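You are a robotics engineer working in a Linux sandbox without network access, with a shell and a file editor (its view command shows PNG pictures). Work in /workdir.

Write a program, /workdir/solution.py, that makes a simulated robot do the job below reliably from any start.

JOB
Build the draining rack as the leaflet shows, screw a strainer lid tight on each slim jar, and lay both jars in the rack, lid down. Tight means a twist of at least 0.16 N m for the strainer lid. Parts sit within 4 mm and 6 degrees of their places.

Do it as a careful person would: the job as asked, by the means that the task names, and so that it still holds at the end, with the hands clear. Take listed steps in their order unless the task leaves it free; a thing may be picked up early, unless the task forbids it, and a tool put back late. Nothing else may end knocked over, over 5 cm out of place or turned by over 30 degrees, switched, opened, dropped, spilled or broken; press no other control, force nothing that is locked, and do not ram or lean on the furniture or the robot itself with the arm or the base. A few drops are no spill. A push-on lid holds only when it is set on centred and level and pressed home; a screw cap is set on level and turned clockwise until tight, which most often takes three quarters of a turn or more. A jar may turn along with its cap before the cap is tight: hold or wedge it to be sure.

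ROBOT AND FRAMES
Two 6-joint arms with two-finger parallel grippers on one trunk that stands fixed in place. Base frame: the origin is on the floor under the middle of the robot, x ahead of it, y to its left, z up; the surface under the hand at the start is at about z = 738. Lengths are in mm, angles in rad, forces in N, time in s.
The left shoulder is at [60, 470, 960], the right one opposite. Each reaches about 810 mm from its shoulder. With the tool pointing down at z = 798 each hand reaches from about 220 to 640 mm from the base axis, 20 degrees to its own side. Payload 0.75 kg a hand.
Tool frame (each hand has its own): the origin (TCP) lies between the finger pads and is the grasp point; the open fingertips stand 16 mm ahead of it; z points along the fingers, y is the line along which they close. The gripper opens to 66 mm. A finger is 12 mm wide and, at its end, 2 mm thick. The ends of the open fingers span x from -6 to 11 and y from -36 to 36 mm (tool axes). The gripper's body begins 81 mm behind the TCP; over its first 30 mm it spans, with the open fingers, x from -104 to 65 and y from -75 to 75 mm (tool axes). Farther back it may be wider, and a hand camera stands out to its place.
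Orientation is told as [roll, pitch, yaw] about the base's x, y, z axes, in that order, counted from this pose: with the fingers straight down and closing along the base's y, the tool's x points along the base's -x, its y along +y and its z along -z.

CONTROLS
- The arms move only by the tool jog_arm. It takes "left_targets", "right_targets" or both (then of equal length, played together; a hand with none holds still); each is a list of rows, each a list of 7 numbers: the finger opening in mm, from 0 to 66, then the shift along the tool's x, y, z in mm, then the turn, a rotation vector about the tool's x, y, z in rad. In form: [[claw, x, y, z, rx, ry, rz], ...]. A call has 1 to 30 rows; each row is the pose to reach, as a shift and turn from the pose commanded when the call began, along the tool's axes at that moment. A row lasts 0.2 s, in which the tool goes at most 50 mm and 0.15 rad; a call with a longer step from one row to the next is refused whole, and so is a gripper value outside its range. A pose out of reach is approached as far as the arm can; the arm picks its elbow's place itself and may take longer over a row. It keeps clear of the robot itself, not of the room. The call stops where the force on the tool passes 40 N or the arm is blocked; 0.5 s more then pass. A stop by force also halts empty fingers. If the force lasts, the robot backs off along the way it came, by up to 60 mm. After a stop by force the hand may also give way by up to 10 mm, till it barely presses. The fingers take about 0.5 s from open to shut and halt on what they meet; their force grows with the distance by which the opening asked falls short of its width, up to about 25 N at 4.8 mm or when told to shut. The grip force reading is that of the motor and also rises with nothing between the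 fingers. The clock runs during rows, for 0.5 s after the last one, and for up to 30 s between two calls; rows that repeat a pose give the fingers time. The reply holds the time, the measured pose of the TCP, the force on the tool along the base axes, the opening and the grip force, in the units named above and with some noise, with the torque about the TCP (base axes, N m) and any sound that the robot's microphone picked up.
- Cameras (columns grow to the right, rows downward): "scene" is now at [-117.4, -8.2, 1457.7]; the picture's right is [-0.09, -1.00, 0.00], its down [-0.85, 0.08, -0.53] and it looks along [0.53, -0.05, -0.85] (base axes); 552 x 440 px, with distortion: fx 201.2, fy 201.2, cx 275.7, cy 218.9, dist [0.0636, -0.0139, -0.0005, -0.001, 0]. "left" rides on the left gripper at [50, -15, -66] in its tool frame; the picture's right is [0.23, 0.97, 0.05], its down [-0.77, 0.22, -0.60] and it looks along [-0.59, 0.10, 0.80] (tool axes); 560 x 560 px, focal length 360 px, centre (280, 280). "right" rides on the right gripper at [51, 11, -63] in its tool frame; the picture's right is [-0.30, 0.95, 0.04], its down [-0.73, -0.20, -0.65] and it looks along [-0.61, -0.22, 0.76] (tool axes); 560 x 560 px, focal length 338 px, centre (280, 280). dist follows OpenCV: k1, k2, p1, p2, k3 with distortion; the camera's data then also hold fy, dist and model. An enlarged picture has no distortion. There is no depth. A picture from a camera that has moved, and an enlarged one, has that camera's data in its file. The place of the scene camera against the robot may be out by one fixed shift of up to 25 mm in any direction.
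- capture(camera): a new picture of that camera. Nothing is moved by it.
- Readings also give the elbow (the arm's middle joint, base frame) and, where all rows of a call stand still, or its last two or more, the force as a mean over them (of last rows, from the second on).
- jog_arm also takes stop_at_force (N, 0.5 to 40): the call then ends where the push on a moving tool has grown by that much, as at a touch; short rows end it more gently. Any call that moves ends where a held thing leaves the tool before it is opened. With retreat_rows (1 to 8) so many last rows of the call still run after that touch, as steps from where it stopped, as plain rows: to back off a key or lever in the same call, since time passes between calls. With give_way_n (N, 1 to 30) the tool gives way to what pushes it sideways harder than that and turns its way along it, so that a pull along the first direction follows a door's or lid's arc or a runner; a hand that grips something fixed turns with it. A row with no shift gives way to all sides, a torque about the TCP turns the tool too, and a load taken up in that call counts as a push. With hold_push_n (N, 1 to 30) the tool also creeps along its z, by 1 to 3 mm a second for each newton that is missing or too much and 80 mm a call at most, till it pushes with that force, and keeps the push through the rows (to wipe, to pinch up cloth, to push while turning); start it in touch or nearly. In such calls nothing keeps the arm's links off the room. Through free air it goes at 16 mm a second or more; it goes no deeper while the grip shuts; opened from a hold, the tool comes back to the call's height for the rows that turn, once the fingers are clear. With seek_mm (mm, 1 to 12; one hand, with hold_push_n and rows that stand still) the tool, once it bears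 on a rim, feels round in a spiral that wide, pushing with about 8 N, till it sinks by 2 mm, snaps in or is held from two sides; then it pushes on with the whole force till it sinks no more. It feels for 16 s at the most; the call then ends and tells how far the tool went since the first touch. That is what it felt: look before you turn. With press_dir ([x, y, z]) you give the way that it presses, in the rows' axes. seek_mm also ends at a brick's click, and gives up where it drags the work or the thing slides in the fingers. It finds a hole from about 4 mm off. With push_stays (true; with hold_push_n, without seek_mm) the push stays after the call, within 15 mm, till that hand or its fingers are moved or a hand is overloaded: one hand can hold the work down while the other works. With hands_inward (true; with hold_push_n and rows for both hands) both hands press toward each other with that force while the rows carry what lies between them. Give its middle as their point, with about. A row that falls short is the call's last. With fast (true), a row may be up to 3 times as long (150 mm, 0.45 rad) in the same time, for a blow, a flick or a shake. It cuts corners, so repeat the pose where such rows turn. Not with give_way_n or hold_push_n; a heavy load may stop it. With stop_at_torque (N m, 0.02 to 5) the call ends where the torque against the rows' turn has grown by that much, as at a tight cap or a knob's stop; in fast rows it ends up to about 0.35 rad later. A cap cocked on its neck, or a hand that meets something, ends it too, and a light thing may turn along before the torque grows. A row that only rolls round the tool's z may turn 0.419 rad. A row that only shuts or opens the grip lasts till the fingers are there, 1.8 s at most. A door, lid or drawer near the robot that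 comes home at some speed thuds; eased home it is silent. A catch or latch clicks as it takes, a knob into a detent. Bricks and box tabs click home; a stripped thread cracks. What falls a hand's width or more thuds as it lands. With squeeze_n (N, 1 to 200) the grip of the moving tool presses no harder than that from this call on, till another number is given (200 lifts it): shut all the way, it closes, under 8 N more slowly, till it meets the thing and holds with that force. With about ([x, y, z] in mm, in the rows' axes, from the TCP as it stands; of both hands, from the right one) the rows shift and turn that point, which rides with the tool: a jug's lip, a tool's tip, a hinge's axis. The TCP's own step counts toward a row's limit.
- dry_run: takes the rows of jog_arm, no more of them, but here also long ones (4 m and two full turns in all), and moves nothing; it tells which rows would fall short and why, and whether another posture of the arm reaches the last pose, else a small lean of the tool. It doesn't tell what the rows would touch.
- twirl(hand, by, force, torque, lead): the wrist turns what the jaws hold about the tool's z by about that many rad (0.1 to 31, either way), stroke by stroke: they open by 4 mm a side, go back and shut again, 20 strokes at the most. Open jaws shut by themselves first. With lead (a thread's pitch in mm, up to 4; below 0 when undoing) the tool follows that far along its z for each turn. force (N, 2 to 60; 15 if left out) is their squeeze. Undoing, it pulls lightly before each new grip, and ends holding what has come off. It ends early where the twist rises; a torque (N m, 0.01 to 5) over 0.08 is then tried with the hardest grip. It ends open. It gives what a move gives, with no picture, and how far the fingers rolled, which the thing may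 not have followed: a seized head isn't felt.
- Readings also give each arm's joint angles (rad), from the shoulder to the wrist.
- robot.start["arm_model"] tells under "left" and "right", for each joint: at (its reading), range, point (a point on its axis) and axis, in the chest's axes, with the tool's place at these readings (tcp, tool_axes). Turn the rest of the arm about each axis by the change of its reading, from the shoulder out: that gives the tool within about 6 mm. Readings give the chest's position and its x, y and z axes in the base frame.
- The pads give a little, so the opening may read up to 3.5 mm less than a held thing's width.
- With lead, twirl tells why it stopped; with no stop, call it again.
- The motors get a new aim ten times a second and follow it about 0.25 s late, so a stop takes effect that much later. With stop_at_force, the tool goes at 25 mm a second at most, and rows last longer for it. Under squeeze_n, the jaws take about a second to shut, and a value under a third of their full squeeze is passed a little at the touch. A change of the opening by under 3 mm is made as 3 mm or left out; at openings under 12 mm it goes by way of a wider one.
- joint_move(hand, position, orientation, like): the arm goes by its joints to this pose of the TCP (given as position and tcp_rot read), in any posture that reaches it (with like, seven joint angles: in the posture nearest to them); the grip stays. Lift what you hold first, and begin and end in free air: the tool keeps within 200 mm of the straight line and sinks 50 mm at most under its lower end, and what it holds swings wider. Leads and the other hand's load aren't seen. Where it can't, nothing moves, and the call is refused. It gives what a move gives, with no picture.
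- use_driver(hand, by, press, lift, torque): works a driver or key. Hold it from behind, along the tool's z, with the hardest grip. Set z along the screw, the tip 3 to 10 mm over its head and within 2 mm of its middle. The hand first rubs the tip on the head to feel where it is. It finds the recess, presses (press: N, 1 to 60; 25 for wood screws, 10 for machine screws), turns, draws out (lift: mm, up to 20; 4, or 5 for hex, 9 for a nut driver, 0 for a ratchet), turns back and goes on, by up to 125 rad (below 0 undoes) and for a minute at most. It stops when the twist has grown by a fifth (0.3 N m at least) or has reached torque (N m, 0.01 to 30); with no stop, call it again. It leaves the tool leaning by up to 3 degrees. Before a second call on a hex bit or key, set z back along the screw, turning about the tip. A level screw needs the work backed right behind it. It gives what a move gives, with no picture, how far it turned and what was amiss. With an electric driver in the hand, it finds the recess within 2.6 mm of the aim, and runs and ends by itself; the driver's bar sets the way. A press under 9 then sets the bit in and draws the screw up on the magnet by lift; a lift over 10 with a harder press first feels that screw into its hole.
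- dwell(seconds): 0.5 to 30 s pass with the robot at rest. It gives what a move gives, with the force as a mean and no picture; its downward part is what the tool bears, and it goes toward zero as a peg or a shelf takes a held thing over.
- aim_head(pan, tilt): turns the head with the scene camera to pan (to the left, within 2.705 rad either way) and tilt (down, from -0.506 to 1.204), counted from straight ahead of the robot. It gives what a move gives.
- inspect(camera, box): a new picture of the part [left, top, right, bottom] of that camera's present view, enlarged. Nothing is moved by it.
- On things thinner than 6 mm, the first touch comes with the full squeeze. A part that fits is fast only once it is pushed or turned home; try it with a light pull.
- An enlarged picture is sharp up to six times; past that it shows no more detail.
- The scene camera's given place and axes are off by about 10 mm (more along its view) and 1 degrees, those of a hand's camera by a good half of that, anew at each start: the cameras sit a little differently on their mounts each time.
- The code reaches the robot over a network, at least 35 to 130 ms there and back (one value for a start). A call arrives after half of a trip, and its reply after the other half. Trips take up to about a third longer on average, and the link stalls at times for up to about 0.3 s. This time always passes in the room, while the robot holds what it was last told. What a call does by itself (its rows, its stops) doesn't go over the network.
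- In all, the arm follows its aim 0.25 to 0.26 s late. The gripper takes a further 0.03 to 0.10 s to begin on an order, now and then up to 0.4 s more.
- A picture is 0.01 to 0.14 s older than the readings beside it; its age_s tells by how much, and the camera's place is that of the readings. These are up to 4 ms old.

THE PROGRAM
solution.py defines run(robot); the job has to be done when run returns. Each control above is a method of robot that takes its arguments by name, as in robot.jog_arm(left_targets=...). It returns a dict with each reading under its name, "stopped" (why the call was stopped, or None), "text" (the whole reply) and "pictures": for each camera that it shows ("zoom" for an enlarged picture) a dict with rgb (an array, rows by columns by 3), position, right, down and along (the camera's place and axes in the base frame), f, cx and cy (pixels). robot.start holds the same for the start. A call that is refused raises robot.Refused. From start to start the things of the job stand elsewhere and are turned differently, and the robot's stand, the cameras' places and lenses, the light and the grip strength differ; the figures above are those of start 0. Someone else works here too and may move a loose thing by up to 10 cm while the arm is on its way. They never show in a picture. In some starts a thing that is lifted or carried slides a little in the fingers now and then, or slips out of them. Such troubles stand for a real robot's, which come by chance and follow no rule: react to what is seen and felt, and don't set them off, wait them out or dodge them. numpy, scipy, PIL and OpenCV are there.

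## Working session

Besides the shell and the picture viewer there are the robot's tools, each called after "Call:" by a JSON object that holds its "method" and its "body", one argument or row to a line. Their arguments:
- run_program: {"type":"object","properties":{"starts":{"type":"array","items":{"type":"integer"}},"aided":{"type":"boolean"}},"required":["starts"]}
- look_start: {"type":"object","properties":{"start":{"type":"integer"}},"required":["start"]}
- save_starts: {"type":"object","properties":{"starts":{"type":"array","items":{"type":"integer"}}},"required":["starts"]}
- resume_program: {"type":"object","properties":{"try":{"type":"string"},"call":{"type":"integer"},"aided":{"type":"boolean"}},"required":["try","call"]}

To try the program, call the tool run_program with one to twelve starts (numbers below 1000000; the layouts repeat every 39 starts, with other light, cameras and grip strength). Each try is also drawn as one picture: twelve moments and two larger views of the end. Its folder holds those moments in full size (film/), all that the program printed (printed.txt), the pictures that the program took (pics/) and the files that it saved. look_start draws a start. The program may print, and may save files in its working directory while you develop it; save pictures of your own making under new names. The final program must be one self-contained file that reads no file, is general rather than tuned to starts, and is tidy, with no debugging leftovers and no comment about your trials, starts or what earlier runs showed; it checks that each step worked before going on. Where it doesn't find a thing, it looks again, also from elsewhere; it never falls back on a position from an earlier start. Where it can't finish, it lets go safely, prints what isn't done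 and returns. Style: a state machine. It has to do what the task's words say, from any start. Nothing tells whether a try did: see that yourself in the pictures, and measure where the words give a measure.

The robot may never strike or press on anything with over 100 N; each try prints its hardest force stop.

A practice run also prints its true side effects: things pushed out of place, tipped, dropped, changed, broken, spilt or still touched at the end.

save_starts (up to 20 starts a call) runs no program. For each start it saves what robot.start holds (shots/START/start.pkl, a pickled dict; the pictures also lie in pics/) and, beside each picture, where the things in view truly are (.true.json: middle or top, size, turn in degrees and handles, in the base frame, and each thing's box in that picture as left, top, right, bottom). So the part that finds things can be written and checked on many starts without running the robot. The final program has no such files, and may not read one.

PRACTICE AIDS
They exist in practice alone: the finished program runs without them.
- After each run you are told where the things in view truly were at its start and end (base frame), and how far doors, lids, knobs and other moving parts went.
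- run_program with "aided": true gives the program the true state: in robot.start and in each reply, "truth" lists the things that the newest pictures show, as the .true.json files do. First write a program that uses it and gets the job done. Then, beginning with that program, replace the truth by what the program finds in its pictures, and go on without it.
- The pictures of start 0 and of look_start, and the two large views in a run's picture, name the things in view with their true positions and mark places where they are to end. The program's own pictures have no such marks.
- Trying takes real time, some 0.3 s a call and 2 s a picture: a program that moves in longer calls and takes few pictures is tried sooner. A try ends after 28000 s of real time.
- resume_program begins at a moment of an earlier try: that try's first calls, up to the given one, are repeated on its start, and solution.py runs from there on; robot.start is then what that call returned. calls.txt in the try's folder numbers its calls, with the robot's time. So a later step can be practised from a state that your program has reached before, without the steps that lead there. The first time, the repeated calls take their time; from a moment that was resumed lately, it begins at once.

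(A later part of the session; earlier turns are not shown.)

```bash
cd /workdir && wc -l src/* && cat src/10_geometry.py src/20_shapes.py src/30_vision.py
```

```text
    97 src/10_geometry.py
   144 src/20_shapes.py
   240 src/30_vision.py
   129 src/35_search.py
   217 src/40_estimate.py
   188 src/50_arm.py
   318 src/60_scene.py
   129 src/70_handling.py
   116 src/72_base.py
   113 src/74_sides.py
    84 src/76_rails.py
   229 src/78_jars.py
   147 src/90_job.py
  2151 total
from collections import Counter, namedtuple
from itertools import product, repeat

import cv2
import numpy as np
from scipy.sparse import csr_matrix
from scipy.sparse.csgraph import dijkstra
from scipy.spatial import ConvexHull
from scipy.spatial.transform import Rotation

# ---------------------------------------------------------------- geometry

EX, EY, EZ = np.eye(3)
DOWN = np.diag([-1.0, 1.0, -1.0])
DEG = np.pi / 180


def rot_x(a):
    c, s = np.cos(a), np.sin(a)
    return np.array([[1.0, 0, 0], [0, c, -s], [0, s, c]])


def rot_y(a):
    c, s = np.cos(a), np.sin(a)
    return np.array([[c, 0, s], [0, 1.0, 0], [-s, 0, c]])


def rot_z(a):
    c, s = np.cos(a), np.sin(a)
    return np.array([[c, -s, 0], [s, c, 0], [0, 0, 1.0]])


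def turn(vector):
    return cv2.Rodrigues(np.array(vector, float))[0]


def turn_vector(R):
    return Rotation.from_matrix(R).as_rotvec()


def norm(v):
    return float(np.linalg.norm(v))


def unit(v):
    return np.asarray(v, float) / max(norm(v), 1e-9)


def wrap(angle):
    return (angle + np.pi) % (2 * np.pi) - np.pi


def heading(v):
    return float(np.arctan2(v[1], v[0]))


def angle_between(a, b):
    return float(np.arccos(np.clip(unit(a) @ unit(b), -1, 1)))


def pose(R=np.eye(3), p=(0, 0, 0)):
    T = np.eye(4)
    T[:3, :3], T[:3, 3] = R, p
    return T


def shift(x=0.0, y=0.0, z=0.0):
    return pose(p=(x, y, z))


def inverse(T):
    return pose(T[:3, :3].T, -T[:3, :3].T @ T[:3, 3])


def apply(T, points):
    return np.asarray(points, float) @ T[:3, :3].T + T[:3, 3]


def from_twist(t):
    return pose(turn(t[3:]), t[:3])


def to_twist(T):
    return np.r_[T[:3, 3], turn_vector(T[:3, :3])]


def blend(A, B, share):
    return A @ from_twist(to_twist(inverse(A) @ B) * share)


def frame(origin, z, y):
    """The pose with this z axis whose y axis is nearest to the given one."""
    z = unit(z)
    y = unit(y - z * (np.asarray(y) @ z))
    return pose(np.c_[np.cross(y, z), y, z], origin)


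# ---------------------------------------------------------------- shapes of the parts (mm)

COLOUR_AXES = {'green': (-0.6, 1.0, -0.4), 'mesh': (0.6, -1.0, 0.4), 'orange': (1.2, -0.4, -0.8),
               'wood': (0.7, 0.3, -1.0), 'steel': (-0.6, 0.0, 1.1), 'glass': (-2.6, 1.2, -0.4),
               'core': (-0.5, 2.2, -1.0)}

SLOT_X, SLOT_TOP, TRAY_FLOOR, RIM_TOP = 90.0, 19.3, 6.5, 17.0
NOTCHES = ((-41.9, 40.1), (11.3, 57.5), (46.7, 92.8))
BOARD_TOP = 8.0
JAR_RADIUS, JAR_HEIGHT, BAY_X = 27.9, 107.7, 39.0
LID_RADIUS, LID_HEIGHT = 28.9, 15.9
LID_LOOSE, LID_TIGHT = 101.5, 96.1  # heights of the lid's open end over the jar's bottom
ROD_RADIUS, RING_RADIUS = 5.0, 10.9


class Solid:
    """A convex piece. `look` names the feature map that shows its outline; `tone` is what it blends with."""

    def __init__(self, corners, look=None, tone=None):
        self.corners = np.asarray(corners, float)
        self.planes = np.unique(np.round(ConvexHull(self.corners).equations, 5), axis=0)
        self.centre = (self.corners.min(axis=0) + self.corners.max(axis=0)) / 2
        self.radius = np.linalg.norm(self.corners - self.centre, axis=1).max()
        self.look, self.tone = look, tone or look

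    def gaps(self, T, points):
        """About how far points lie outside the piece when it has the pose T."""
        return (apply(inverse(T), points) @ self.planes[:, :3].T + self.planes[:, 3]).max(axis=-1)


def moved(shape, T):
    return [Solid(apply(T, solid.corners), solid.look, solid.tone) for solid in shape]


def cloud(shape, spacing):
    """Points strewn over the surface of a shape."""
    points = []
    for solid in shape:
        for a, b, c in solid.corners[ConvexHull(solid.corners).simplices]:
            n = int(max(norm(a - b), norm(b - c), norm(c - a)) / spacing) + 1
            points += [a + ((b - a) * i + (c - a) * j) / n for i in range(n + 1) for j in range(n + 1 - i)]
    points = np.vstack([solid.corners for solid in shape] + [points])
    return points[np.unique(np.round(points / spacing), axis=0, return_index=True)[1]]


def box(xs, ys, zs, look=None, tone=None):
    return Solid([(x, y, z) for x in xs for y in ys for z in zs], look, tone)


def drum(levels, look=None, tone=None, axis=2, sides=32):
    """A body of revolution through (height, radius) levels."""
    a = np.arange(sides) * 2 * np.pi / sides
    rings = np.vstack([np.c_[r * np.cos(a), r * np.sin(a), np.full(sides, z)] for z, r in levels])
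    return Solid(np.roll(rings, axis - 2, axis=1), look, tone)


def base_shape():
    """Origin on the table midway between the slots, which run along y; the green tab is toward -y."""
    shape = []
    for x in (-SLOT_X, SLOT_X):
        for s in (-1, 1):
            for xs, ys in (((x + 3 * s, x + 5.8 * s), (-67.3, 67.3)), ((x - 5.8, x + 5.8), (64.5 * s, 67.3 * s))):
                shape += [box(xs, ys, (TRAY_FLOOR, SLOT_TOP), 'dark'), box(xs, ys, (SLOT_TOP, SLOT_TOP + 0.02), 'sheen')]
    for s in (-1, 1):
        shape += [box((107 * s, 110 * s), (-85, 85), (0, RIM_TOP)), box((-110, 110), (82 * s, 85 * s), (0, RIM_TOP))]
    return shape + [box((-30, 30), (-97, -84.9), (13.2, RIM_TOP), 'green'),
                    box((-110, 110), (-85, 85), (0, TRAY_FLOOR - 2))]


def side_shape():
    """Origin in the middle of the foot edge; y runs toward the high end."""
    (y1, z1), (y2, z2), (y3, z3) = NOTCHES
    r, ear, cut = 5.6, 10.0, 2.8
    tops = [[(-64, z1 + ear - cut), (cut - 64, z1 + ear), (y1 - r - cut, z1 + ear), (y1 - r, z1 + ear - cut)],
            [(y1 + r, z1 + 7.2), (y2 - 13.2, z2 + ear), (y2 - r - cut, z2 + ear), (y2 - r, z2 + ear - cut)],
            [(y2 + r, z2 + 6.9), (y3 - 13.3, z3 + ear), (y3 - r - cut, z3 + ear), (y3 - r, z3 + ear - cut)],
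            [(y3 + r, z3 + ear - cut), (y3 + r + cut, z3 + ear), (64 - cut, z3 + ear), (64, z3 + ear - cut)]]
    for y, z in NOTCHES:
        arc = [(y - r, z - 1.5), (y - 2.4, z - 5.2), (y + 2.4, z - 5.2), (y + r, z - 1.5)]
        tops += [arc[i:i + 2] for i in range(3)]
    return [Solid([(x, y, z) for x in (-2.5, 2.5) for y, z in top + [(top[0][0], 0), (top[-1][0], 0)]], 'orange')
            for top in tops]


def rail_shape():
    """Origin in the middle; x runs along the rod."""
    rings = [(x, RING_RADIUS) for x in (-61.5, -16.5, 16.5, 61.5)] + [(-98.5, 7.9), (98.5, 7.9)]
    return [drum([(-95.5, ROD_RADIUS), (95.5, ROD_RADIUS)], 'steel', axis=0, sides=20)] + [
        drum([(x - 3, r - 0.8), (x - 2.2, r), (x + 2.2, r), (x + 3, r - 0.8)], 'dark', axis=0, sides=20) for x, r in rings]


def jar_shape():
    """Body, sprouts, neck and the top of the sprouts' core; origin in the middle of the bottom."""
    return [drum([(0, 24.3), (4, JAR_RADIUS), (86.3, JAR_RADIUS), (94, 24.4)], 'glass'), drum([(4, 22), (69.5, 22)]),
            drum([(94, 24.4), (JAR_HEIGHT, 24.4)], 'glass'), drum([(70.3, 15.9), (70.4, 15.9)], 'core')]


def lid_shape():
    """Origin in the middle of the open end."""
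    return [drum([(0, 28.3), (0.6, LID_RADIUS), (LID_HEIGHT - 0.8, LID_RADIUS), (LID_HEIGHT, 28)], 'green'),
            drum([(LID_HEIGHT - 0.4, 21.1), (LID_HEIGHT - 0.3, 21.1)], 'mesh')]


def closed_jar_shape():
    return jar_shape()[:2] + moved(lid_shape(), shift(z=LID_TIGHT))


def jar_board_shape():
    holders = [box((x - 6, x + 6), (-68, 68), (BOARD_TOP, 22), tone='wood') for x in (70, 115)]
    return [box((-132.5, 132.5), (-85, 85), (0, BOARD_TOP), 'wood')] + holders


def rail_board_shape():
    bars = [box((x - 4, x + 4), (-70, 70), (BOARD_TOP, 22), tone='wood') for x in (-85, 85)]
    return [box((-117.5, 117.5), (-85, 85), (0, BOARD_TOP), 'wood')] + bars


def finger_shape(side):
    """One finger in tool axes, its tip's inner face at y = 0."""
    def wedge(levels, look):
        return Solid([(x, side * y, z) for z, xs, ys in levels for x in xs for y in ys], look, 'dark')
    return [wedge([(16, (-1.2, 8.7), (0, 1.6)), (-30, (-17.7, 17.8), (4.5, 22.2))], 'dark'),
            wedge([(-27, (-18.5, 18.5), (3, 23)), (-49, (-30, 30), (4, 29)), (-64, (-30, 30), (4, 29))], None),
            wedge([(-64, (-23, 23), (0, 29)), (-81, (-23, 23), (0, 29))], None)]


SHAPES = {'base': base_shape(), 'side': side_shape(), 'rail': rail_shape(), 'jar': jar_shape(), 'lid': lid_shape(),
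          'closed jar': closed_jar_shape(), 'jar board': jar_board_shape(), 'rail board': rail_board_shape()}
ROUND = ('jar', 'lid', 'closed jar')
WIDTHS = {'side': 5.0, 'rail': 2 * ROD_RADIUS, 'jar': 2 * JAR_RADIUS, 'lid': 2 * LID_RADIUS, 'closed jar': 2 * JAR_RADIUS}
WEIGHTS = {'side': 0.2, 'rail': 0.2, 'jar': 0.8, 'lid': 0.1, 'closed jar': 0.9}
FINGERS = {side: finger_shape(side) for side in (-1, 1)}
HAND = [box((-30, 34), (-76, 76), (-108, -80), tone='dark'), box((35, 69), (-30, 30), (-90, -58), tone='camera'),
        box((-42, 32), (-32, 32), (-225, -108), tone='dark'), box((-114, -42), (-25, 25), (-160, -95), tone='dark')]
FOREARM = [box((-30, 30), (-35, 35), (-20, 320), tone='dark'), box((-25, 25), (-55, 55), (-20, 70), tone='dark')]
UPPER_ARM = [box((-25, 25), (-30, 30), (0, 240), tone='dark'), box((-25, 85), (-55, 55), (240, 330), tone='dark')]
PLATFORM = [box((-400, 182), (-720, 720), (772, 836), tone='dark')]
LEAFLET_ZONE = [Solid([(x, y, z) for y in (-350, 260) for x, z in ((700, 800), (810, 1020), (950, 1020), (950, 800))])]
CLOUDS = {kind: cloud(shape, 9) for kind, shape in SHAPES.items()}
HULLS = {kind: Solid(np.vstack([solid.corners for solid in shape])) for kind, shape in SHAPES.items()}
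FINGER_CLOUDS = {side: cloud(shape, 7) for side, shape in FINGERS.items()}
HAND_CLOUD, FOREARM_CLOUD = cloud(HAND, 16), cloud(FOREARM, 30)


# ---------------------------------------------------------------- pictures and outlines

FULL_CONTRAST = 0.35
FEWEST_POINTS = 15
INDEPENDENT_POINTS = 40
EDGE_NOISE, SHAPE_NOISE = 0.5, 0.2
RELIANCE = {'steel': 0.25, 'sheen': 0.4, 'core': 0.4}  # these outlines are faint before some backgrounds


class View:
    """One undistorted picture with the feature maps in which outlines are sought."""

    def __init__(self, picture):
        self.rgb = picture['rgb'].astype(np.float32)
        self.f = float(picture['f'])
        self.centre = np.array([picture['cx'], picture['cy']], float) - 0.5
        self.size = np.array(self.rgb.shape[1::-1])
        u, _, vt = np.linalg.svd(np.c_[picture['right'], picture['down'], picture['along']])
        self.told = pose(u @ vt, picture['position'])
        self.maps = {}

    def pixels(self, points):
        return points[..., :2] / np.maximum(points[..., 2:], 1.0) * self.f + self.centre

    def rays(self, pixels):
        xy = (np.asarray(pixels, float) - self.centre) / self.f
        return np.concatenate([xy, np.ones(xy.shape[:-1] + (1,))], axis=-1)

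    def inside(self, pixels, margin=3):
        return ((pixels >= margin) & (pixels <= self.size - 1 - margin)).all(axis=-1)

    def feature(self, look, blur):
        """A map that is high on things of this look, whatever the light's colour and strength."""
        if (look, blur) not in self.maps:
            smooth = cv2.GaussianBlur(self.rgb, (0, 0), blur)
            if look == 'dark':
                value = -1.6 * np.log(smooth.mean(axis=2) + 45)
            elif look == 'sheen':
                value = 2.0 * np.log(smooth.mean(axis=2) + 25)
            else:
                value = np.log(smooth + 10) @ np.array(COLOUR_AXES[look], np.float32)
            self.maps[look, blur] = value.astype(np.float32)
        return self.maps[look, blur]

    def sample(self, look, blur, pixels):
        flat = pixels.reshape(-1, pixels.shape[-2], 2).astype(np.float32)
        values = cv2.remap(self.feature(look, blur), flat, None, cv2.INTER_LINEAR, borderMode=cv2.BORDER_REPLICATE)
        return values.reshape(pixels.shape[:-1])

    def contrast(self, looks, pixels, normals, blur):
        """How much each edge stands out inward of its normal; pixels is (edges, trials, 2)."""
        result = np.zeros(pixels.shape[:2], np.float32)
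        for look in set(looks):
            rows = looks == look
            step = normals[rows] * (0.6 + blur)
            result[rows] = self.sample(look, blur, pixels[rows] - step) - self.sample(look, blur, pixels[rows] + step)
        return result

    def nearest_edges(self, looks, pixels, normals, reach):
        """For each point the pixel of the best edge along its normal, and how far it can be trusted."""
        offsets = np.arange(-np.ceil(reach) - 1, np.ceil(reach) + 2)
        across, along = normals[:, None], normals[:, None, ::-1] * [1, -1]
        line = pixels[:, None] + offsets[:, None] * across
        contrast = sum(self.contrast(looks, line + k * along, across, 0.8) for k in (-1.3, 0, 1.3)) / 3
        inner = contrast[:, 1:-1]
        peaks = np.where((inner >= contrast[:, :-2]) & (inner > contrast[:, 2:]), np.maximum(inner, 0), 0)
        at = (peaks * np.exp(-0.5 * (offsets[1:-1] / reach) ** 2)).argmax(axis=1)
        rows = np.arange(len(at))
        before, top, after = contrast[rows, at], contrast[rows, at + 1], contrast[rows, at + 2]
        fine = np.clip(0.5 * (before - after) / np.minimum(before - 2 * top + after, -1e-6), -0.5, 0.5)
        trust = np.clip((peaks[rows, at] - 0.05) / 0.12, 0, 1) * self.inside(pixels)
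        return pixels + (offsets[at + 1] + fine)[:, None] * normals, trust


def first_hits(solid, T, rays):
    """Depths at which rays from the camera enter a solid that has the pose T in the camera's frame."""
    depth = np.full(len(rays), np.inf)
    centre = apply(T, solid.centre)
    near = np.flatnonzero(centre @ centre - (rays @ centre) ** 2 / (rays ** 2).sum(axis=1) < solid.radius ** 2)
    if len(near):
        normals = solid.planes[:, :3] @ T[:3, :3].T
        slope = rays[near] @ normals.T
        reach = (normals @ T[:3, 3] - solid.planes[:, 3]) / np.where(np.abs(slope) < 1e-9, 1e-9, slope)
        enter = np.where(slope <= -1e-9, reach, 0).max(axis=1)
        leave = np.where(slope > -1e-9, reach, np.inf).min(axis=1)
        depth[near] = np.where(enter < leave, enter, np.inf)
    return depth


class Outline:
    """Points on the visible silhouette of a shape that has the pose T in the camera's frame."""

    def __init__(self, view, shape, T, others=(), spacing=4.0):
        points, normals, looks = [np.zeros((0, 3))], [np.zeros((0, 2))], []
        for solid in shape:
            seen = apply(T, solid.corners)
            if solid.look is None or seen[:, 2].min() < 5:
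                continue
            flat = view.pixels(seen)
            ring = cv2.convexHull(flat.astype(np.float32), returnPoints=False).ravel()
            after = np.roll(ring, -1)
            steps = flat[after] - flat[ring]
            lengths = np.maximum(np.linalg.norm(steps, axis=1), 1e-6)
            ends = np.cumsum(lengths)
            along = np.arange(spacing / 2, ends[-1], spacing)
            edge = np.searchsorted(ends, along)
            share = 1 - (ends[edge] - along) / lengths[edge]
            z0, z1 = seen[ring[edge], 2], seen[after[edge], 2]
            share = (share * z0 / (share * z0 + (1 - share) * z1))[:, None]
            points.append(solid.corners[ring[edge]] * (1 - share) + solid.corners[after[edge]] * share)
            normals.append(steps[edge][:, ::-1] * [1, -1] / lengths[edge, None])
            looks += [solid.look] * len(edge)
        points, normals, looks = np.vstack(points), np.vstack(normals), np.array(looks, str)
        seen = apply(T, points)
        pixels = view.pixels(seen)
        keep = view.inside(pixels)
        points, normals, looks, seen, pixels = points[keep], normals[keep], looks[keep], seen[keep], pixels[keep]
        rays = view.rays(pixels + normals * np.maximum(1.5, 0.5 * view.f / seen[:, 2:]))
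        keep, backed = np.ones(len(points), bool), looks != 'sheen'
        middle = unit(rays.sum(axis=0))
        spread = np.arccos(np.min(rays @ middle / np.linalg.norm(rays, axis=1), initial=1.0))
        for solids, place in [(shape, T), *others]:
            centres = apply(place, [solid.centre for solid in solids])
            distances = np.linalg.norm(centres, axis=1)
            aside = distances * np.sin(np.clip(np.arccos(np.clip(centres @ middle / distances, -1, 1)) - spread, 0, np.pi / 2))
            for solid in [solid for solid, gap in zip(solids, aside) if gap < solid.radius]:
                left = np.flatnonzero(keep)
                depth = first_hits(solid, place, rays[left])
                hidden = (depth < seen[left, 2] - 1.5) & (solid.tone != 'glass' or solids is not shape)
                keep[left] = ~hidden & ~(np.isfinite(depth) & (looks[left] == solid.tone))
                backed[left] |= np.isfinite(depth) & (solid.tone == 'dark')
        keep &= backed
        self.points, self.normals, self.looks, self.pixels = points[keep], normals[keep], looks[keep], pixels[keep]

    def __len__(self):
        return len(self.points)


class Match:
    """The pose, near a guess with a known spread, in which a shape's outline lies best on a picture's edges."""

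    def __init__(self, view, shape, guess, spread, others=()):
        self.view, self.guess, self.T = view, guess, guess
        self.stiffness = np.linalg.inv(spread + np.diag([1e-4] * 3 + [1e-8] * 3))
        self.quality, self.information, self.pull = 0.0, np.zeros((6, 6)), np.zeros(6)
        reach = np.inf
        for last in (False, False, True):
            if reach < 6 and not last:
                continue
            self.outline = Outline(view, shape, self.T, others)
            if len(self.outline) < FEWEST_POINTS:
                self.quality = 0.0
                return
            if last:
                self.T = self.settle(self.T, (4, 3, 2.5, 2), slice(None))[1]
                return
            few = slice(None, None, max(1, len(self.outline) // 130))
            starts, reach = self.search(np.linalg.inv(self.stiffness + self.information / 150), few)
            reaches = [r for r in (20, 14, 10, 7, 5) if r <= reach] + [4]
            _, best = max((self.settle(T, reaches + [3], few) for T in starts), key=lambda found: found[0])
            self.T = self.settle(best, [3], few)[1]

    @property
    def hidden(self):
        return len(self.outline) < 2 * FEWEST_POINTS

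    @property
    def good(self):
        return self.quality >= 0.5 and self.surprise < 6

    @property
    def refuted(self):
        return self.quality < 0.3 and not self.hidden

    def search(self, spread, few):
        """The best few poses on a grid over the ways in which the spread moves the outline most."""
        view, outline = self.view, self.outline
        points, normals, pixels = outline.points[few], outline.normals[few], outline.pixels[few]
        values, vectors = np.linalg.eigh(spread)
        root = vectors * np.sqrt(np.maximum(values, 0))
        slopes = np.vstack([edge_errors(view, self.T, points, np.tile(axis, (len(points), 1)), pixels)[1]
                            for axis in np.eye(2)])
        _, sizes, ways = np.linalg.svd(slopes @ root / np.sqrt(len(points)), full_matrices=False)
        if sizes[0] < 1.2:
            return [self.T], 0
        for step in (2.5, 4, 6, 9, 13, 19, 28):
            counts = np.round(3 * sizes / step - 0.2).astype(int)
            if np.prod(2.0 * counts + 1) < 16000:
                break
        grid = np.stack(np.meshgrid(*[np.arange(-n, n + 1) for n in counts]), axis=-1).reshape(-1, 6) * step
        sigmas = grid / np.maximum(sizes, 1e-6)
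        near = np.linalg.norm(sigmas, axis=1) < 3.6
        grid, sigmas = grid[near], sigmas[near]
        twists = sigmas @ ways @ root.T
        turns = self.T[:3, :3] @ Rotation.from_rotvec(twists[:, 3:]).as_matrix()
        seen = (turns @ points.T).transpose(2, 0, 1) + apply(self.T, twists[:, :3])
        contrast = view.contrast(outline.looks[few], view.pixels(seen), normals[:, None], min(0.4 * step, 6))
        score = np.clip(contrast, -0.05, FULL_CONTRAST).mean(axis=0) * (1 - 0.012 * (sigmas ** 2).sum(axis=1))
        starts = [self.T]
        while len(starts) < 8 and score.max() > 0:
            best = score.argmax()
            starts.append(self.T @ from_twist(twists[best]))
            score[np.linalg.norm(grid - grid[best], axis=1) < 1.9 * step] = 0
        return starts, 2 * step

    def settle(self, T, reaches, few):
        """Draws the outline onto the nearest edges within ever shorter reaches; gives a score and the pose."""
        view, outline = self.view, self.outline
        points, normals, looks = outline.points[few], outline.normals[few], outline.looks[few]
        noise = np.hypot(EDGE_NOISE, SHAPE_NOISE * view.f / apply(T, points)[:, 2].mean())
        worth = min(1.0, INDEPENDENT_POINTS / len(points)) / noise ** 2
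        groups = looks == np.unique(looks)[:, None]  # all edges of one look may seem a little swollen or shrunk
        for reach in reaches:
            pixels = view.pixels(apply(T, points))
            targets, trust = view.nearest_edges(looks, pixels, normals, reach)
            for _ in range(2):
                errors, slopes = edge_errors(view, T, points, normals, targets)
                weights = worth * trust / (1 + (errors / (0.7 * reach)) ** 2) ** 2
                swelling = (groups * weights) @ slopes / (groups @ weights + 1 / (0.8 * noise) ** 2)[:, None]
                weighted = (slopes - groups.T @ swelling).T * weights
                away = to_twist(inverse(self.guess) @ T)
                self.information = weighted @ slopes
                self.pull = self.information @ away - weighted @ errors
                away = np.linalg.solve(self.information + self.stiffness, self.pull)
                T = self.guess @ from_twist(away)
        self.support = trust * np.exp(-0.5 * (errors / (1.9 * noise)) ** 2)
        self.quality = float(np.average(self.support, weights=[RELIANCE.get(look, 1.0) for look in looks]))
        self.surprise = float(np.sqrt(away @ self.stiffness @ away))
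        return self.quality - 0.004 * self.surprise ** 2, T


def edge_errors(view, T, points, normals, targets):
    """Pixel distances of points from their edges, and their slopes by a twist of T in its own frame."""
    seen = apply(T, points)
    errors = ((view.pixels(seen) - targets) * normals).sum(axis=1)
    z = seen[:, 2:]
    pull = view.f / z * np.c_[normals, -(normals * seen[:, :2] / z).sum(axis=1)] @ T[:3, :3]
    return errors, np.c_[pull, np.cross(points, pull)]
```

```bash
cd /workdir && cat src/35_search.py src/40_estimate.py
```

```text
# ---------------------------------------------------------------- finding things anywhere on the table

def turned(T, step, span=360):
    return [pose(rot_z(angle * DEG)) @ T for angle in range(0, span, step)]


SPOTS = np.array([(x, y, 0) for x in range(230, 745, 5) for y in range(-590, 500, 5)], np.float32)
POSTURES = {'base': turned(np.eye(4), 5), 'side': turned(shift(z=BOARD_TOP), 8), 'rail': turned(shift(z=25), 4, 180),
            'jar': [shift(z=BOARD_TOP)], 'lid': [shift(z=BOARD_TOP)], 'closed jar': [np.eye(4)],
            'jar board': turned(np.eye(4), 5), 'rail board': turned(np.eye(4), 5, 180)}
NUDGES = np.array(list(product((-1, 0, 1), repeat=5)))
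CLEAR_CONTRAST = 0.2


def edge_strength(view, outline, rows, seen, blur_mm):
    """From 0 to 1, how clear an edge lies at each of the points `seen`, which are (outline rows, trials, 3)."""
    blur = max(round(2 * blur_mm * view.f / float(seen[0, :, 2].mean())) / 2, 0.8)
    contrast = view.contrast(outline.looks[rows], view.pixels(seen), outline.normals[rows, None], blur)
    return np.tanh(np.maximum(contrast / CLEAR_CONTRAST, -0.3))


def telling(outline):
    """A weight for each point, high for the rarer looks; the sheen, which needs the right light, has none."""
    _, look, counts = np.unique(outline.looks, return_inverse=True, return_counts=True)
    weights = (outline.looks != 'sheen') / (counts[look] + 5.0) ** 0.7
    return weights * np.count_nonzero(weights) / max(weights.sum(), 1e-9)


def proposals(view, kind, spots, postures, count):
    """Poses, anywhere in a view, at which much of a shape's outline meets edges."""
    back, found = inverse(view.place), []
    spots = spots[view.inside(view.pixels(apply(back, spots)), 10) & (apply(back, spots)[:, 2] < 2 * view.place[2, 3])]
    if not len(spots):
        return []
    moves = (spots @ back[:3, :3].T).astype(np.float32)
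    for T in postures:
        outline = Outline(view, SHAPES[kind], back @ shift(*spots.mean(axis=0)) @ T)
        if len(outline) < FEWEST_POINTS:
            continue
        left, sums = np.arange(len(spots)), np.cumsum(telling(outline))
        for points, kept in ((14, 500), (90, 40)):
            rows = np.searchsorted(sums, (np.arange(points) + 0.5) / points * sums[-1])
            seen = apply(back @ T, outline.points[rows]).astype(np.float32)[:, None] + moves[left]
            score = edge_strength(view, outline, rows, seen, 2.2).mean(axis=0)
            order = np.argsort(-score)[:kept]
            left, score = left[order], score[order]
        found += [(value, shift(*spot) @ T) for value, spot in zip(score, spots[left])]
    chosen = []
    for _, T in sorted(found, key=lambda pair: -pair[0]):
        if all(norm(T[:3, 3] - other[:3, 3]) > 11 or norm(T[:3, :3] - other[:3, :3]) > 0.4 for other in chosen):
            chosen.append(T)
        if len(chosen) == count:
            break
    return chosen


class Sighting:
    """A proposed pose, nudged to where it agrees best with several views, and then a little for each of them."""

    def __init__(self, views, kind, T, others):
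        self.kind, self.shape = kind, SHAPES[kind]
        outlines = [(view, self.outline(view, T, others)) for view in views]
        outlines = [(view, outline) for view, outline in outlines if len(outline)]
        spin, lean = (kind not in ROUND) / HULLS[kind].radius, (kind == 'side') / HULLS[kind].radius
        ways = [1, 1, any(view.arm for view in views) and not lean, spin, lean]
        self.T = self.nudged(T, outlines, ways, (3, 3, 2, 2, 1, 1, 0.5))
        self.seen = [(view, self.nudged(self.T, [(view, outline)], [1, 1, 1, spin / 2, 0], (2, 1, 0.5)))
                     for view, outline in outlines]

    def outline(self, view, T, others):
        back = inverse(view.place)
        return Outline(view, self.shape, back @ T, view.robot + [(shape, back @ place) for shape, place in others])

    @staticmethod
    def nudged(T, outlines, ways, steps):
        for step in steps:
            trials = np.array([pose(rot_z(spin) @ T[:3, :3] @ rot_y(lean), T[:3, 3] + (x, y, z))
                               for x, y, z, spin, lean in np.unique(NUDGES * ways * step, axis=0)])
            score = np.zeros(len(trials))
            for view, outline in outlines:
                seen = (inverse(view.place) @ trials)[:, :3] @ np.c_[outline.points, np.ones(len(outline))].T
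                score += telling(outline) @ edge_strength(view, outline, slice(None), seen.transpose(2, 0, 1), 0.8 * step)
            T = trials[score.argmax()]
        return T

    def weigh(self, others):
        """Sets how much of the outline that the other solids leave visible is confirmed, in all and as a share."""
        confirmed, length = 0.0, 0.0
        for view, T in self.seen:
            outline = self.outline(view, T, others)
            if len(outline):
                mm = apply(inverse(view.place) @ T, outline.points)[:, 2].mean() / view.f
                targets, trust = view.nearest_edges(outline.looks, outline.pixels, outline.normals, max(2.0, 2.0 / mm))
                misses = np.linalg.norm(targets - outline.pixels, axis=1) / max(1.2, 1.3 / mm)
                lengths = 4 * mm * telling(outline)
                confirmed += lengths @ (trust * np.exp(-0.5 * misses ** 2))
                length += lengths.sum()
        self.evidence, self.share = confirmed - 0.45 * length, confirmed / (length + 15)
        return self.evidence


def overlap(kind, T, other_kind, other_T):
    """Whether two things would have to share space."""
    def inside(points, shape, place):
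        return np.mean(np.min([solid.gaps(place, points) for solid in shape], axis=0) < 1.0)
    return max(inside(apply(T, CLOUDS[kind]), SHAPES[other_kind], other_T),
               inside(apply(other_T, CLOUDS[other_kind]), SHAPES[kind], T)) > 0.1


def sightings(views, kind, count, known, spots):
    """The best-confirmed poses for up to `count` things of a kind; `known` lists other things as (kind, pose)."""
    solids = [(SHAPES[other], T) for other, T in known]
    pool = [Sighting(views, kind, T, solids) for view in views
            for T in proposals(view, kind, spots, POSTURES[kind], 3 + 2 * count)]
    for sighting in pool:
        sighting.weigh(solids)
    pool = [sighting for sighting in pool if sighting.share > 0.3 and not any(
        overlap(kind, sighting.T, other, T) for other, T in known if other == kind)]
    chosen = []
    for _ in range(count if count == 1 else 2 * count):
        chosen = chosen[len(chosen) >= count:]
        free = [one for one in pool if not any(overlap(kind, one.T, kind, other.T) for other in chosen)]
        screens = solids + [(other.shape, other.T) for other in chosen]
        best = max(free, key=lambda one: one.weigh(screens), default=None)
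        if best and best.share > 0.5:
            chosen.append(best)
    return chosen


# ---------------------------------------------------------------- arm kinematics

SIDE_SIGN = {'left': -1, 'right': 1}
SHOULDERS = {'left': np.array([60.0, 470, 960]), 'right': np.array([60.0, -470, 960])}
ELBOW, FOREARM_LENGTH, HAND_LENGTH = np.array([59.5, 0, 300.0]), 300.0, 199.8
WRIST_REACH = 598.0
JOINT_LOW = np.array([-3.054, -1.815, 0.035, -3.054, -1.832, -3.054])
JOINT_HIGH = np.array([3.054, 1.221, 3.106, 3.054, 2.199, 3.054])


def chain(hand, q):
    """The tool's pose, the forearm's pose, and a point on and the direction of each joint's axis."""
    s, shoulder = SIDE_SIGN[hand], SHOULDERS[hand]
    upper = rot_z(s * q[0]) @ rot_y(q[1])
    elbow, fore = shoulder + upper @ ELBOW, upper @ rot_y(q[2])
    wrist, bent = elbow + FOREARM_LENGTH * fore[:, 2], fore @ rot_z(s * q[3]) @ rot_y(q[4])
    tool = pose(bent @ rot_z(s * q[5]), wrist + HAND_LENGTH * bent[:, 2])
    axes = np.array([s * EZ, upper[:, 1], upper[:, 1], s * fore[:, 2], bent[:, 1], s * bent[:, 2]])
    return tool, pose(fore, elbow), np.array([shoulder, shoulder, elbow, wrist, wrist, wrist]), axes


def forward(hand, q):
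    return chain(hand, q)[0]


def backward(hand, T):
    """Joint angles for a tool pose, elbow up and wrist bent forward; the arm is stretched if it falls short."""
    s, upper = SIDE_SIGN[hand], norm(ELBOW)
    wrist = T[:3, 3] - HAND_LENGTH * T[:3, 2] - SHOULDERS[hand]
    crook = np.arctan2(ELBOW[0], ELBOW[2])
    bend = np.arccos(np.clip((wrist @ wrist - upper ** 2 - FOREARM_LENGTH ** 2) / (2 * upper * FOREARM_LENGTH), -1, 1))
    lean = (np.arctan2(norm(wrist[:2]), wrist[2]) - crook
            - np.arctan2(FOREARM_LENGTH * np.sin(bend), upper + FOREARM_LENGTH * np.cos(bend)))
    M = (rot_z(heading(wrist)) @ rot_y(lean + bend + crook)).T @ T[:3, :3]
    return np.array([s * heading(wrist), lean, bend + crook, s * heading(M[:, 2]),
                     np.arccos(np.clip(M[2, 2], -1, 1)), s * np.arctan2(M[2, 1], -M[2, 0])])


def within_reach(hand, T):
    """The pose, drawn level toward the shoulder as far as the arm needs it."""
    wrist = T[:3, 3] - HAND_LENGTH * T[:3, 2] - SHOULDERS[hand]
    excess = norm(wrist[:2]) - np.sqrt(WRIST_REACH ** 2 - wrist[2] ** 2)
    return shift(*-max(excess, 0) * unit(wrist[:2])) @ T


def joint_room(q):
    """The least angle left to a joint's limit, to a stretched elbow or to a straight wrist."""
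    return min((q - JOINT_LOW).min(), (JOINT_HIGH - q).min(), q[2] - 0.42, q[4] - 0.25)


def holding_torques(hand, q):
    """Rough torques (N m) with which the motors carry the arm."""
    tool, fore, points, axes = chain(hand, q)
    masses = [(0.8, (points[1] + 2 * points[2]) / 3, 2), (0.75, apply(fore, (0, 0, 180)), 3),
              (0.7, apply(tool, (-8, 0, -125)), 6)]
    levers = np.zeros((6, 3))
    for mass, centre, carriers in masses:
        levers[:carriers] += mass * (centre - points[:carriers])
    return 9.81e-3 * (axes[:, 0] * levers[:, 1] - axes[:, 1] * levers[:, 0])


# ---------------------------------------------------------------- joint estimate of all poses

def adjoint(T):
    R = T[:3, :3]
    return np.block([[R, np.cross(T[:3, 3], R.T).T], [np.zeros((3, 3)), R]])


def doubt(mm, degrees):
    """Standard deviations of a pose along and about its own axes, as the root of a covariance."""
    return np.diag(np.r_[np.broadcast_to(mm, 3), np.broadcast_to(degrees, 3) * DEG])


class Belief:
    """One Kalman filter over the arms' errors, the cameras' mounts and the places of the things."""
    SIZE = 160

    def __init__(self):
        self.spread = np.zeros((self.SIZE, self.SIZE))
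        self.nodes, self.used = [], 0

    def enrol(self, node, count):
        self.nodes.append(node)
        self.used += count
        return np.arange(self.used - count, self.used)

    def forget(self, slots, deviations):
        self.spread[slots] = 0
        self.spread[:, slots] = 0
        self.spread[np.ix_(slots, slots)] = deviations @ deviations.T

    @staticmethod
    def slopes(node, origin):
        return adjoint(inverse(node.place)) @ (node.slopes() - origin.slopes())

    def relative(self, node, origin):
        """The pose of a node in the frame of another, and its spread as a twist in its own frame."""
        slopes = self.slopes(node, origin)
        return inverse(origin.place) @ node.place, slopes @ self.spread @ slopes.T

    def absorb(self, node, origin, guess, information, pull):
        """Takes in a measurement of a relative pose, given as information and pull on a twist of the guess."""
        total = np.zeros(self.SIZE)
        for _ in range(3):
            slopes = self.slopes(node, origin)
            bent = to_twist(inverse(guess) @ inverse(origin.place) @ node.place) - slopes @ total
            gain = self.spread @ slopes.T @ np.linalg.inv(np.eye(6) + information @ slopes @ self.spread @ slopes.T)
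            step = gain @ (pull - information @ bent) - total
            total += step
            for each in self.nodes:
                each.nudge(step[each.slots])
        self.spread -= gain @ information @ slopes @ self.spread
        self.spread = (self.spread + self.spread.T) / 2


class Node:
    """A frame with an uncertain pose in the frame of its parent."""

    def __init__(self, belief, parent, T, deviations):
        self.belief, self.slots = belief, belief.enrol(self, 6)
        self.put(parent, T, deviations)

    def put(self, parent, T, deviations):
        self.parent, self.T = parent, T
        self.belief.forget(self.slots, deviations)

    def loosen(self, deviations):
        self.belief.spread[np.ix_(self.slots, self.slots)] += deviations @ deviations.T

    def hand_over(self, parent):
        """From now on the frame rides with another parent; what is known of its place is kept."""
        change = np.eye(Belief.SIZE)
        change[self.slots] = self.belief.slopes(self, parent)
        self.belief.spread = change @ self.belief.spread @ change.T
        self.parent, self.T = parent, inverse(parent.place) @ self.place

    @property
    def place(self):
        return self.parent.place @ self.T if self.parent else self.T

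    @property
    def at(self):
        return self.place[:3, 3]

    def slopes(self):
        slopes = self.parent.slopes() if self.parent else np.zeros((6, Belief.SIZE))
        slopes[:, self.slots] += adjoint(self.place)
        return slopes

    def nudge(self, step):
        self.T = self.T @ from_twist(step)


class Thing(Node):
    def __init__(self, belief, kind):
        super().__init__(belief, None, np.eye(4), doubt(0, 0))
        self.kind = kind

    @property
    def shape(self):
        return SHAPES[self.kind]

    @property
    def corners(self):
        return apply(self.place, HULLS[self.kind].corners)


class Tool:
    """The true tool frame: the motors' angles plus fixed offsets, sag and a play that changes as they move."""
    OFFSETS = np.array([1.0, 1.4, 1.8, 2.6, 2.2, 2.8]) * DEG
    SAG = np.array([0, 0.05, 0.2, 0.3, 0.5, 0]) * DEG
    PLAY = np.array([0.1, 0.08, 0.1, 0.25, 0.25, 0.3]) * DEG

    def __init__(self, belief, hand, q):
        self.belief, self.hand, self.slots = belief, hand, belief.enrol(self, 18)
        self.errors, self.q, self.torques = np.zeros((3, 6)), q, holding_torques(hand, q)
        belief.forget(self.slots, np.diag(np.r_[self.OFFSETS, self.SAG, self.PLAY]))

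    def moved_to(self, q):
        self.stir(np.abs(q - self.q).max() / 0.3)
        self.q, self.torques = q, holding_torques(self.hand, q)

    def stir(self, amount):
        kept, play, spread = np.exp(-amount), self.slots[12:], self.belief.spread
        self.errors[2] *= kept
        spread[play] *= kept
        spread[:, play] *= kept
        spread[play, play] += (1 - kept ** 2) * self.PLAY ** 2

    def error(self, torques):
        return self.errors[0] + self.errors[1] * torques + self.errors[2]

    def motor_angles(self, T):
        q = backward(self.hand, T)
        return q - self.error(holding_torques(self.hand, q))

    def place_at(self, q):
        return forward(self.hand, q + self.error(holding_torques(self.hand, q)))

    def links(self):
        return chain(self.hand, self.q + self.error(self.torques))

    @property
    def place(self):
        return self.links()[0]

    def slopes(self):
        _, _, points, axes = self.links()
        twists = np.c_[np.cross(points, axes), axes].T
        slopes = np.zeros((6, Belief.SIZE))
        slopes[:, self.slots] = np.hstack([twists, twists * self.torques, twists])
        return slopes

    def nudge(self, step):
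        self.errors += step.reshape(3, 6)
```

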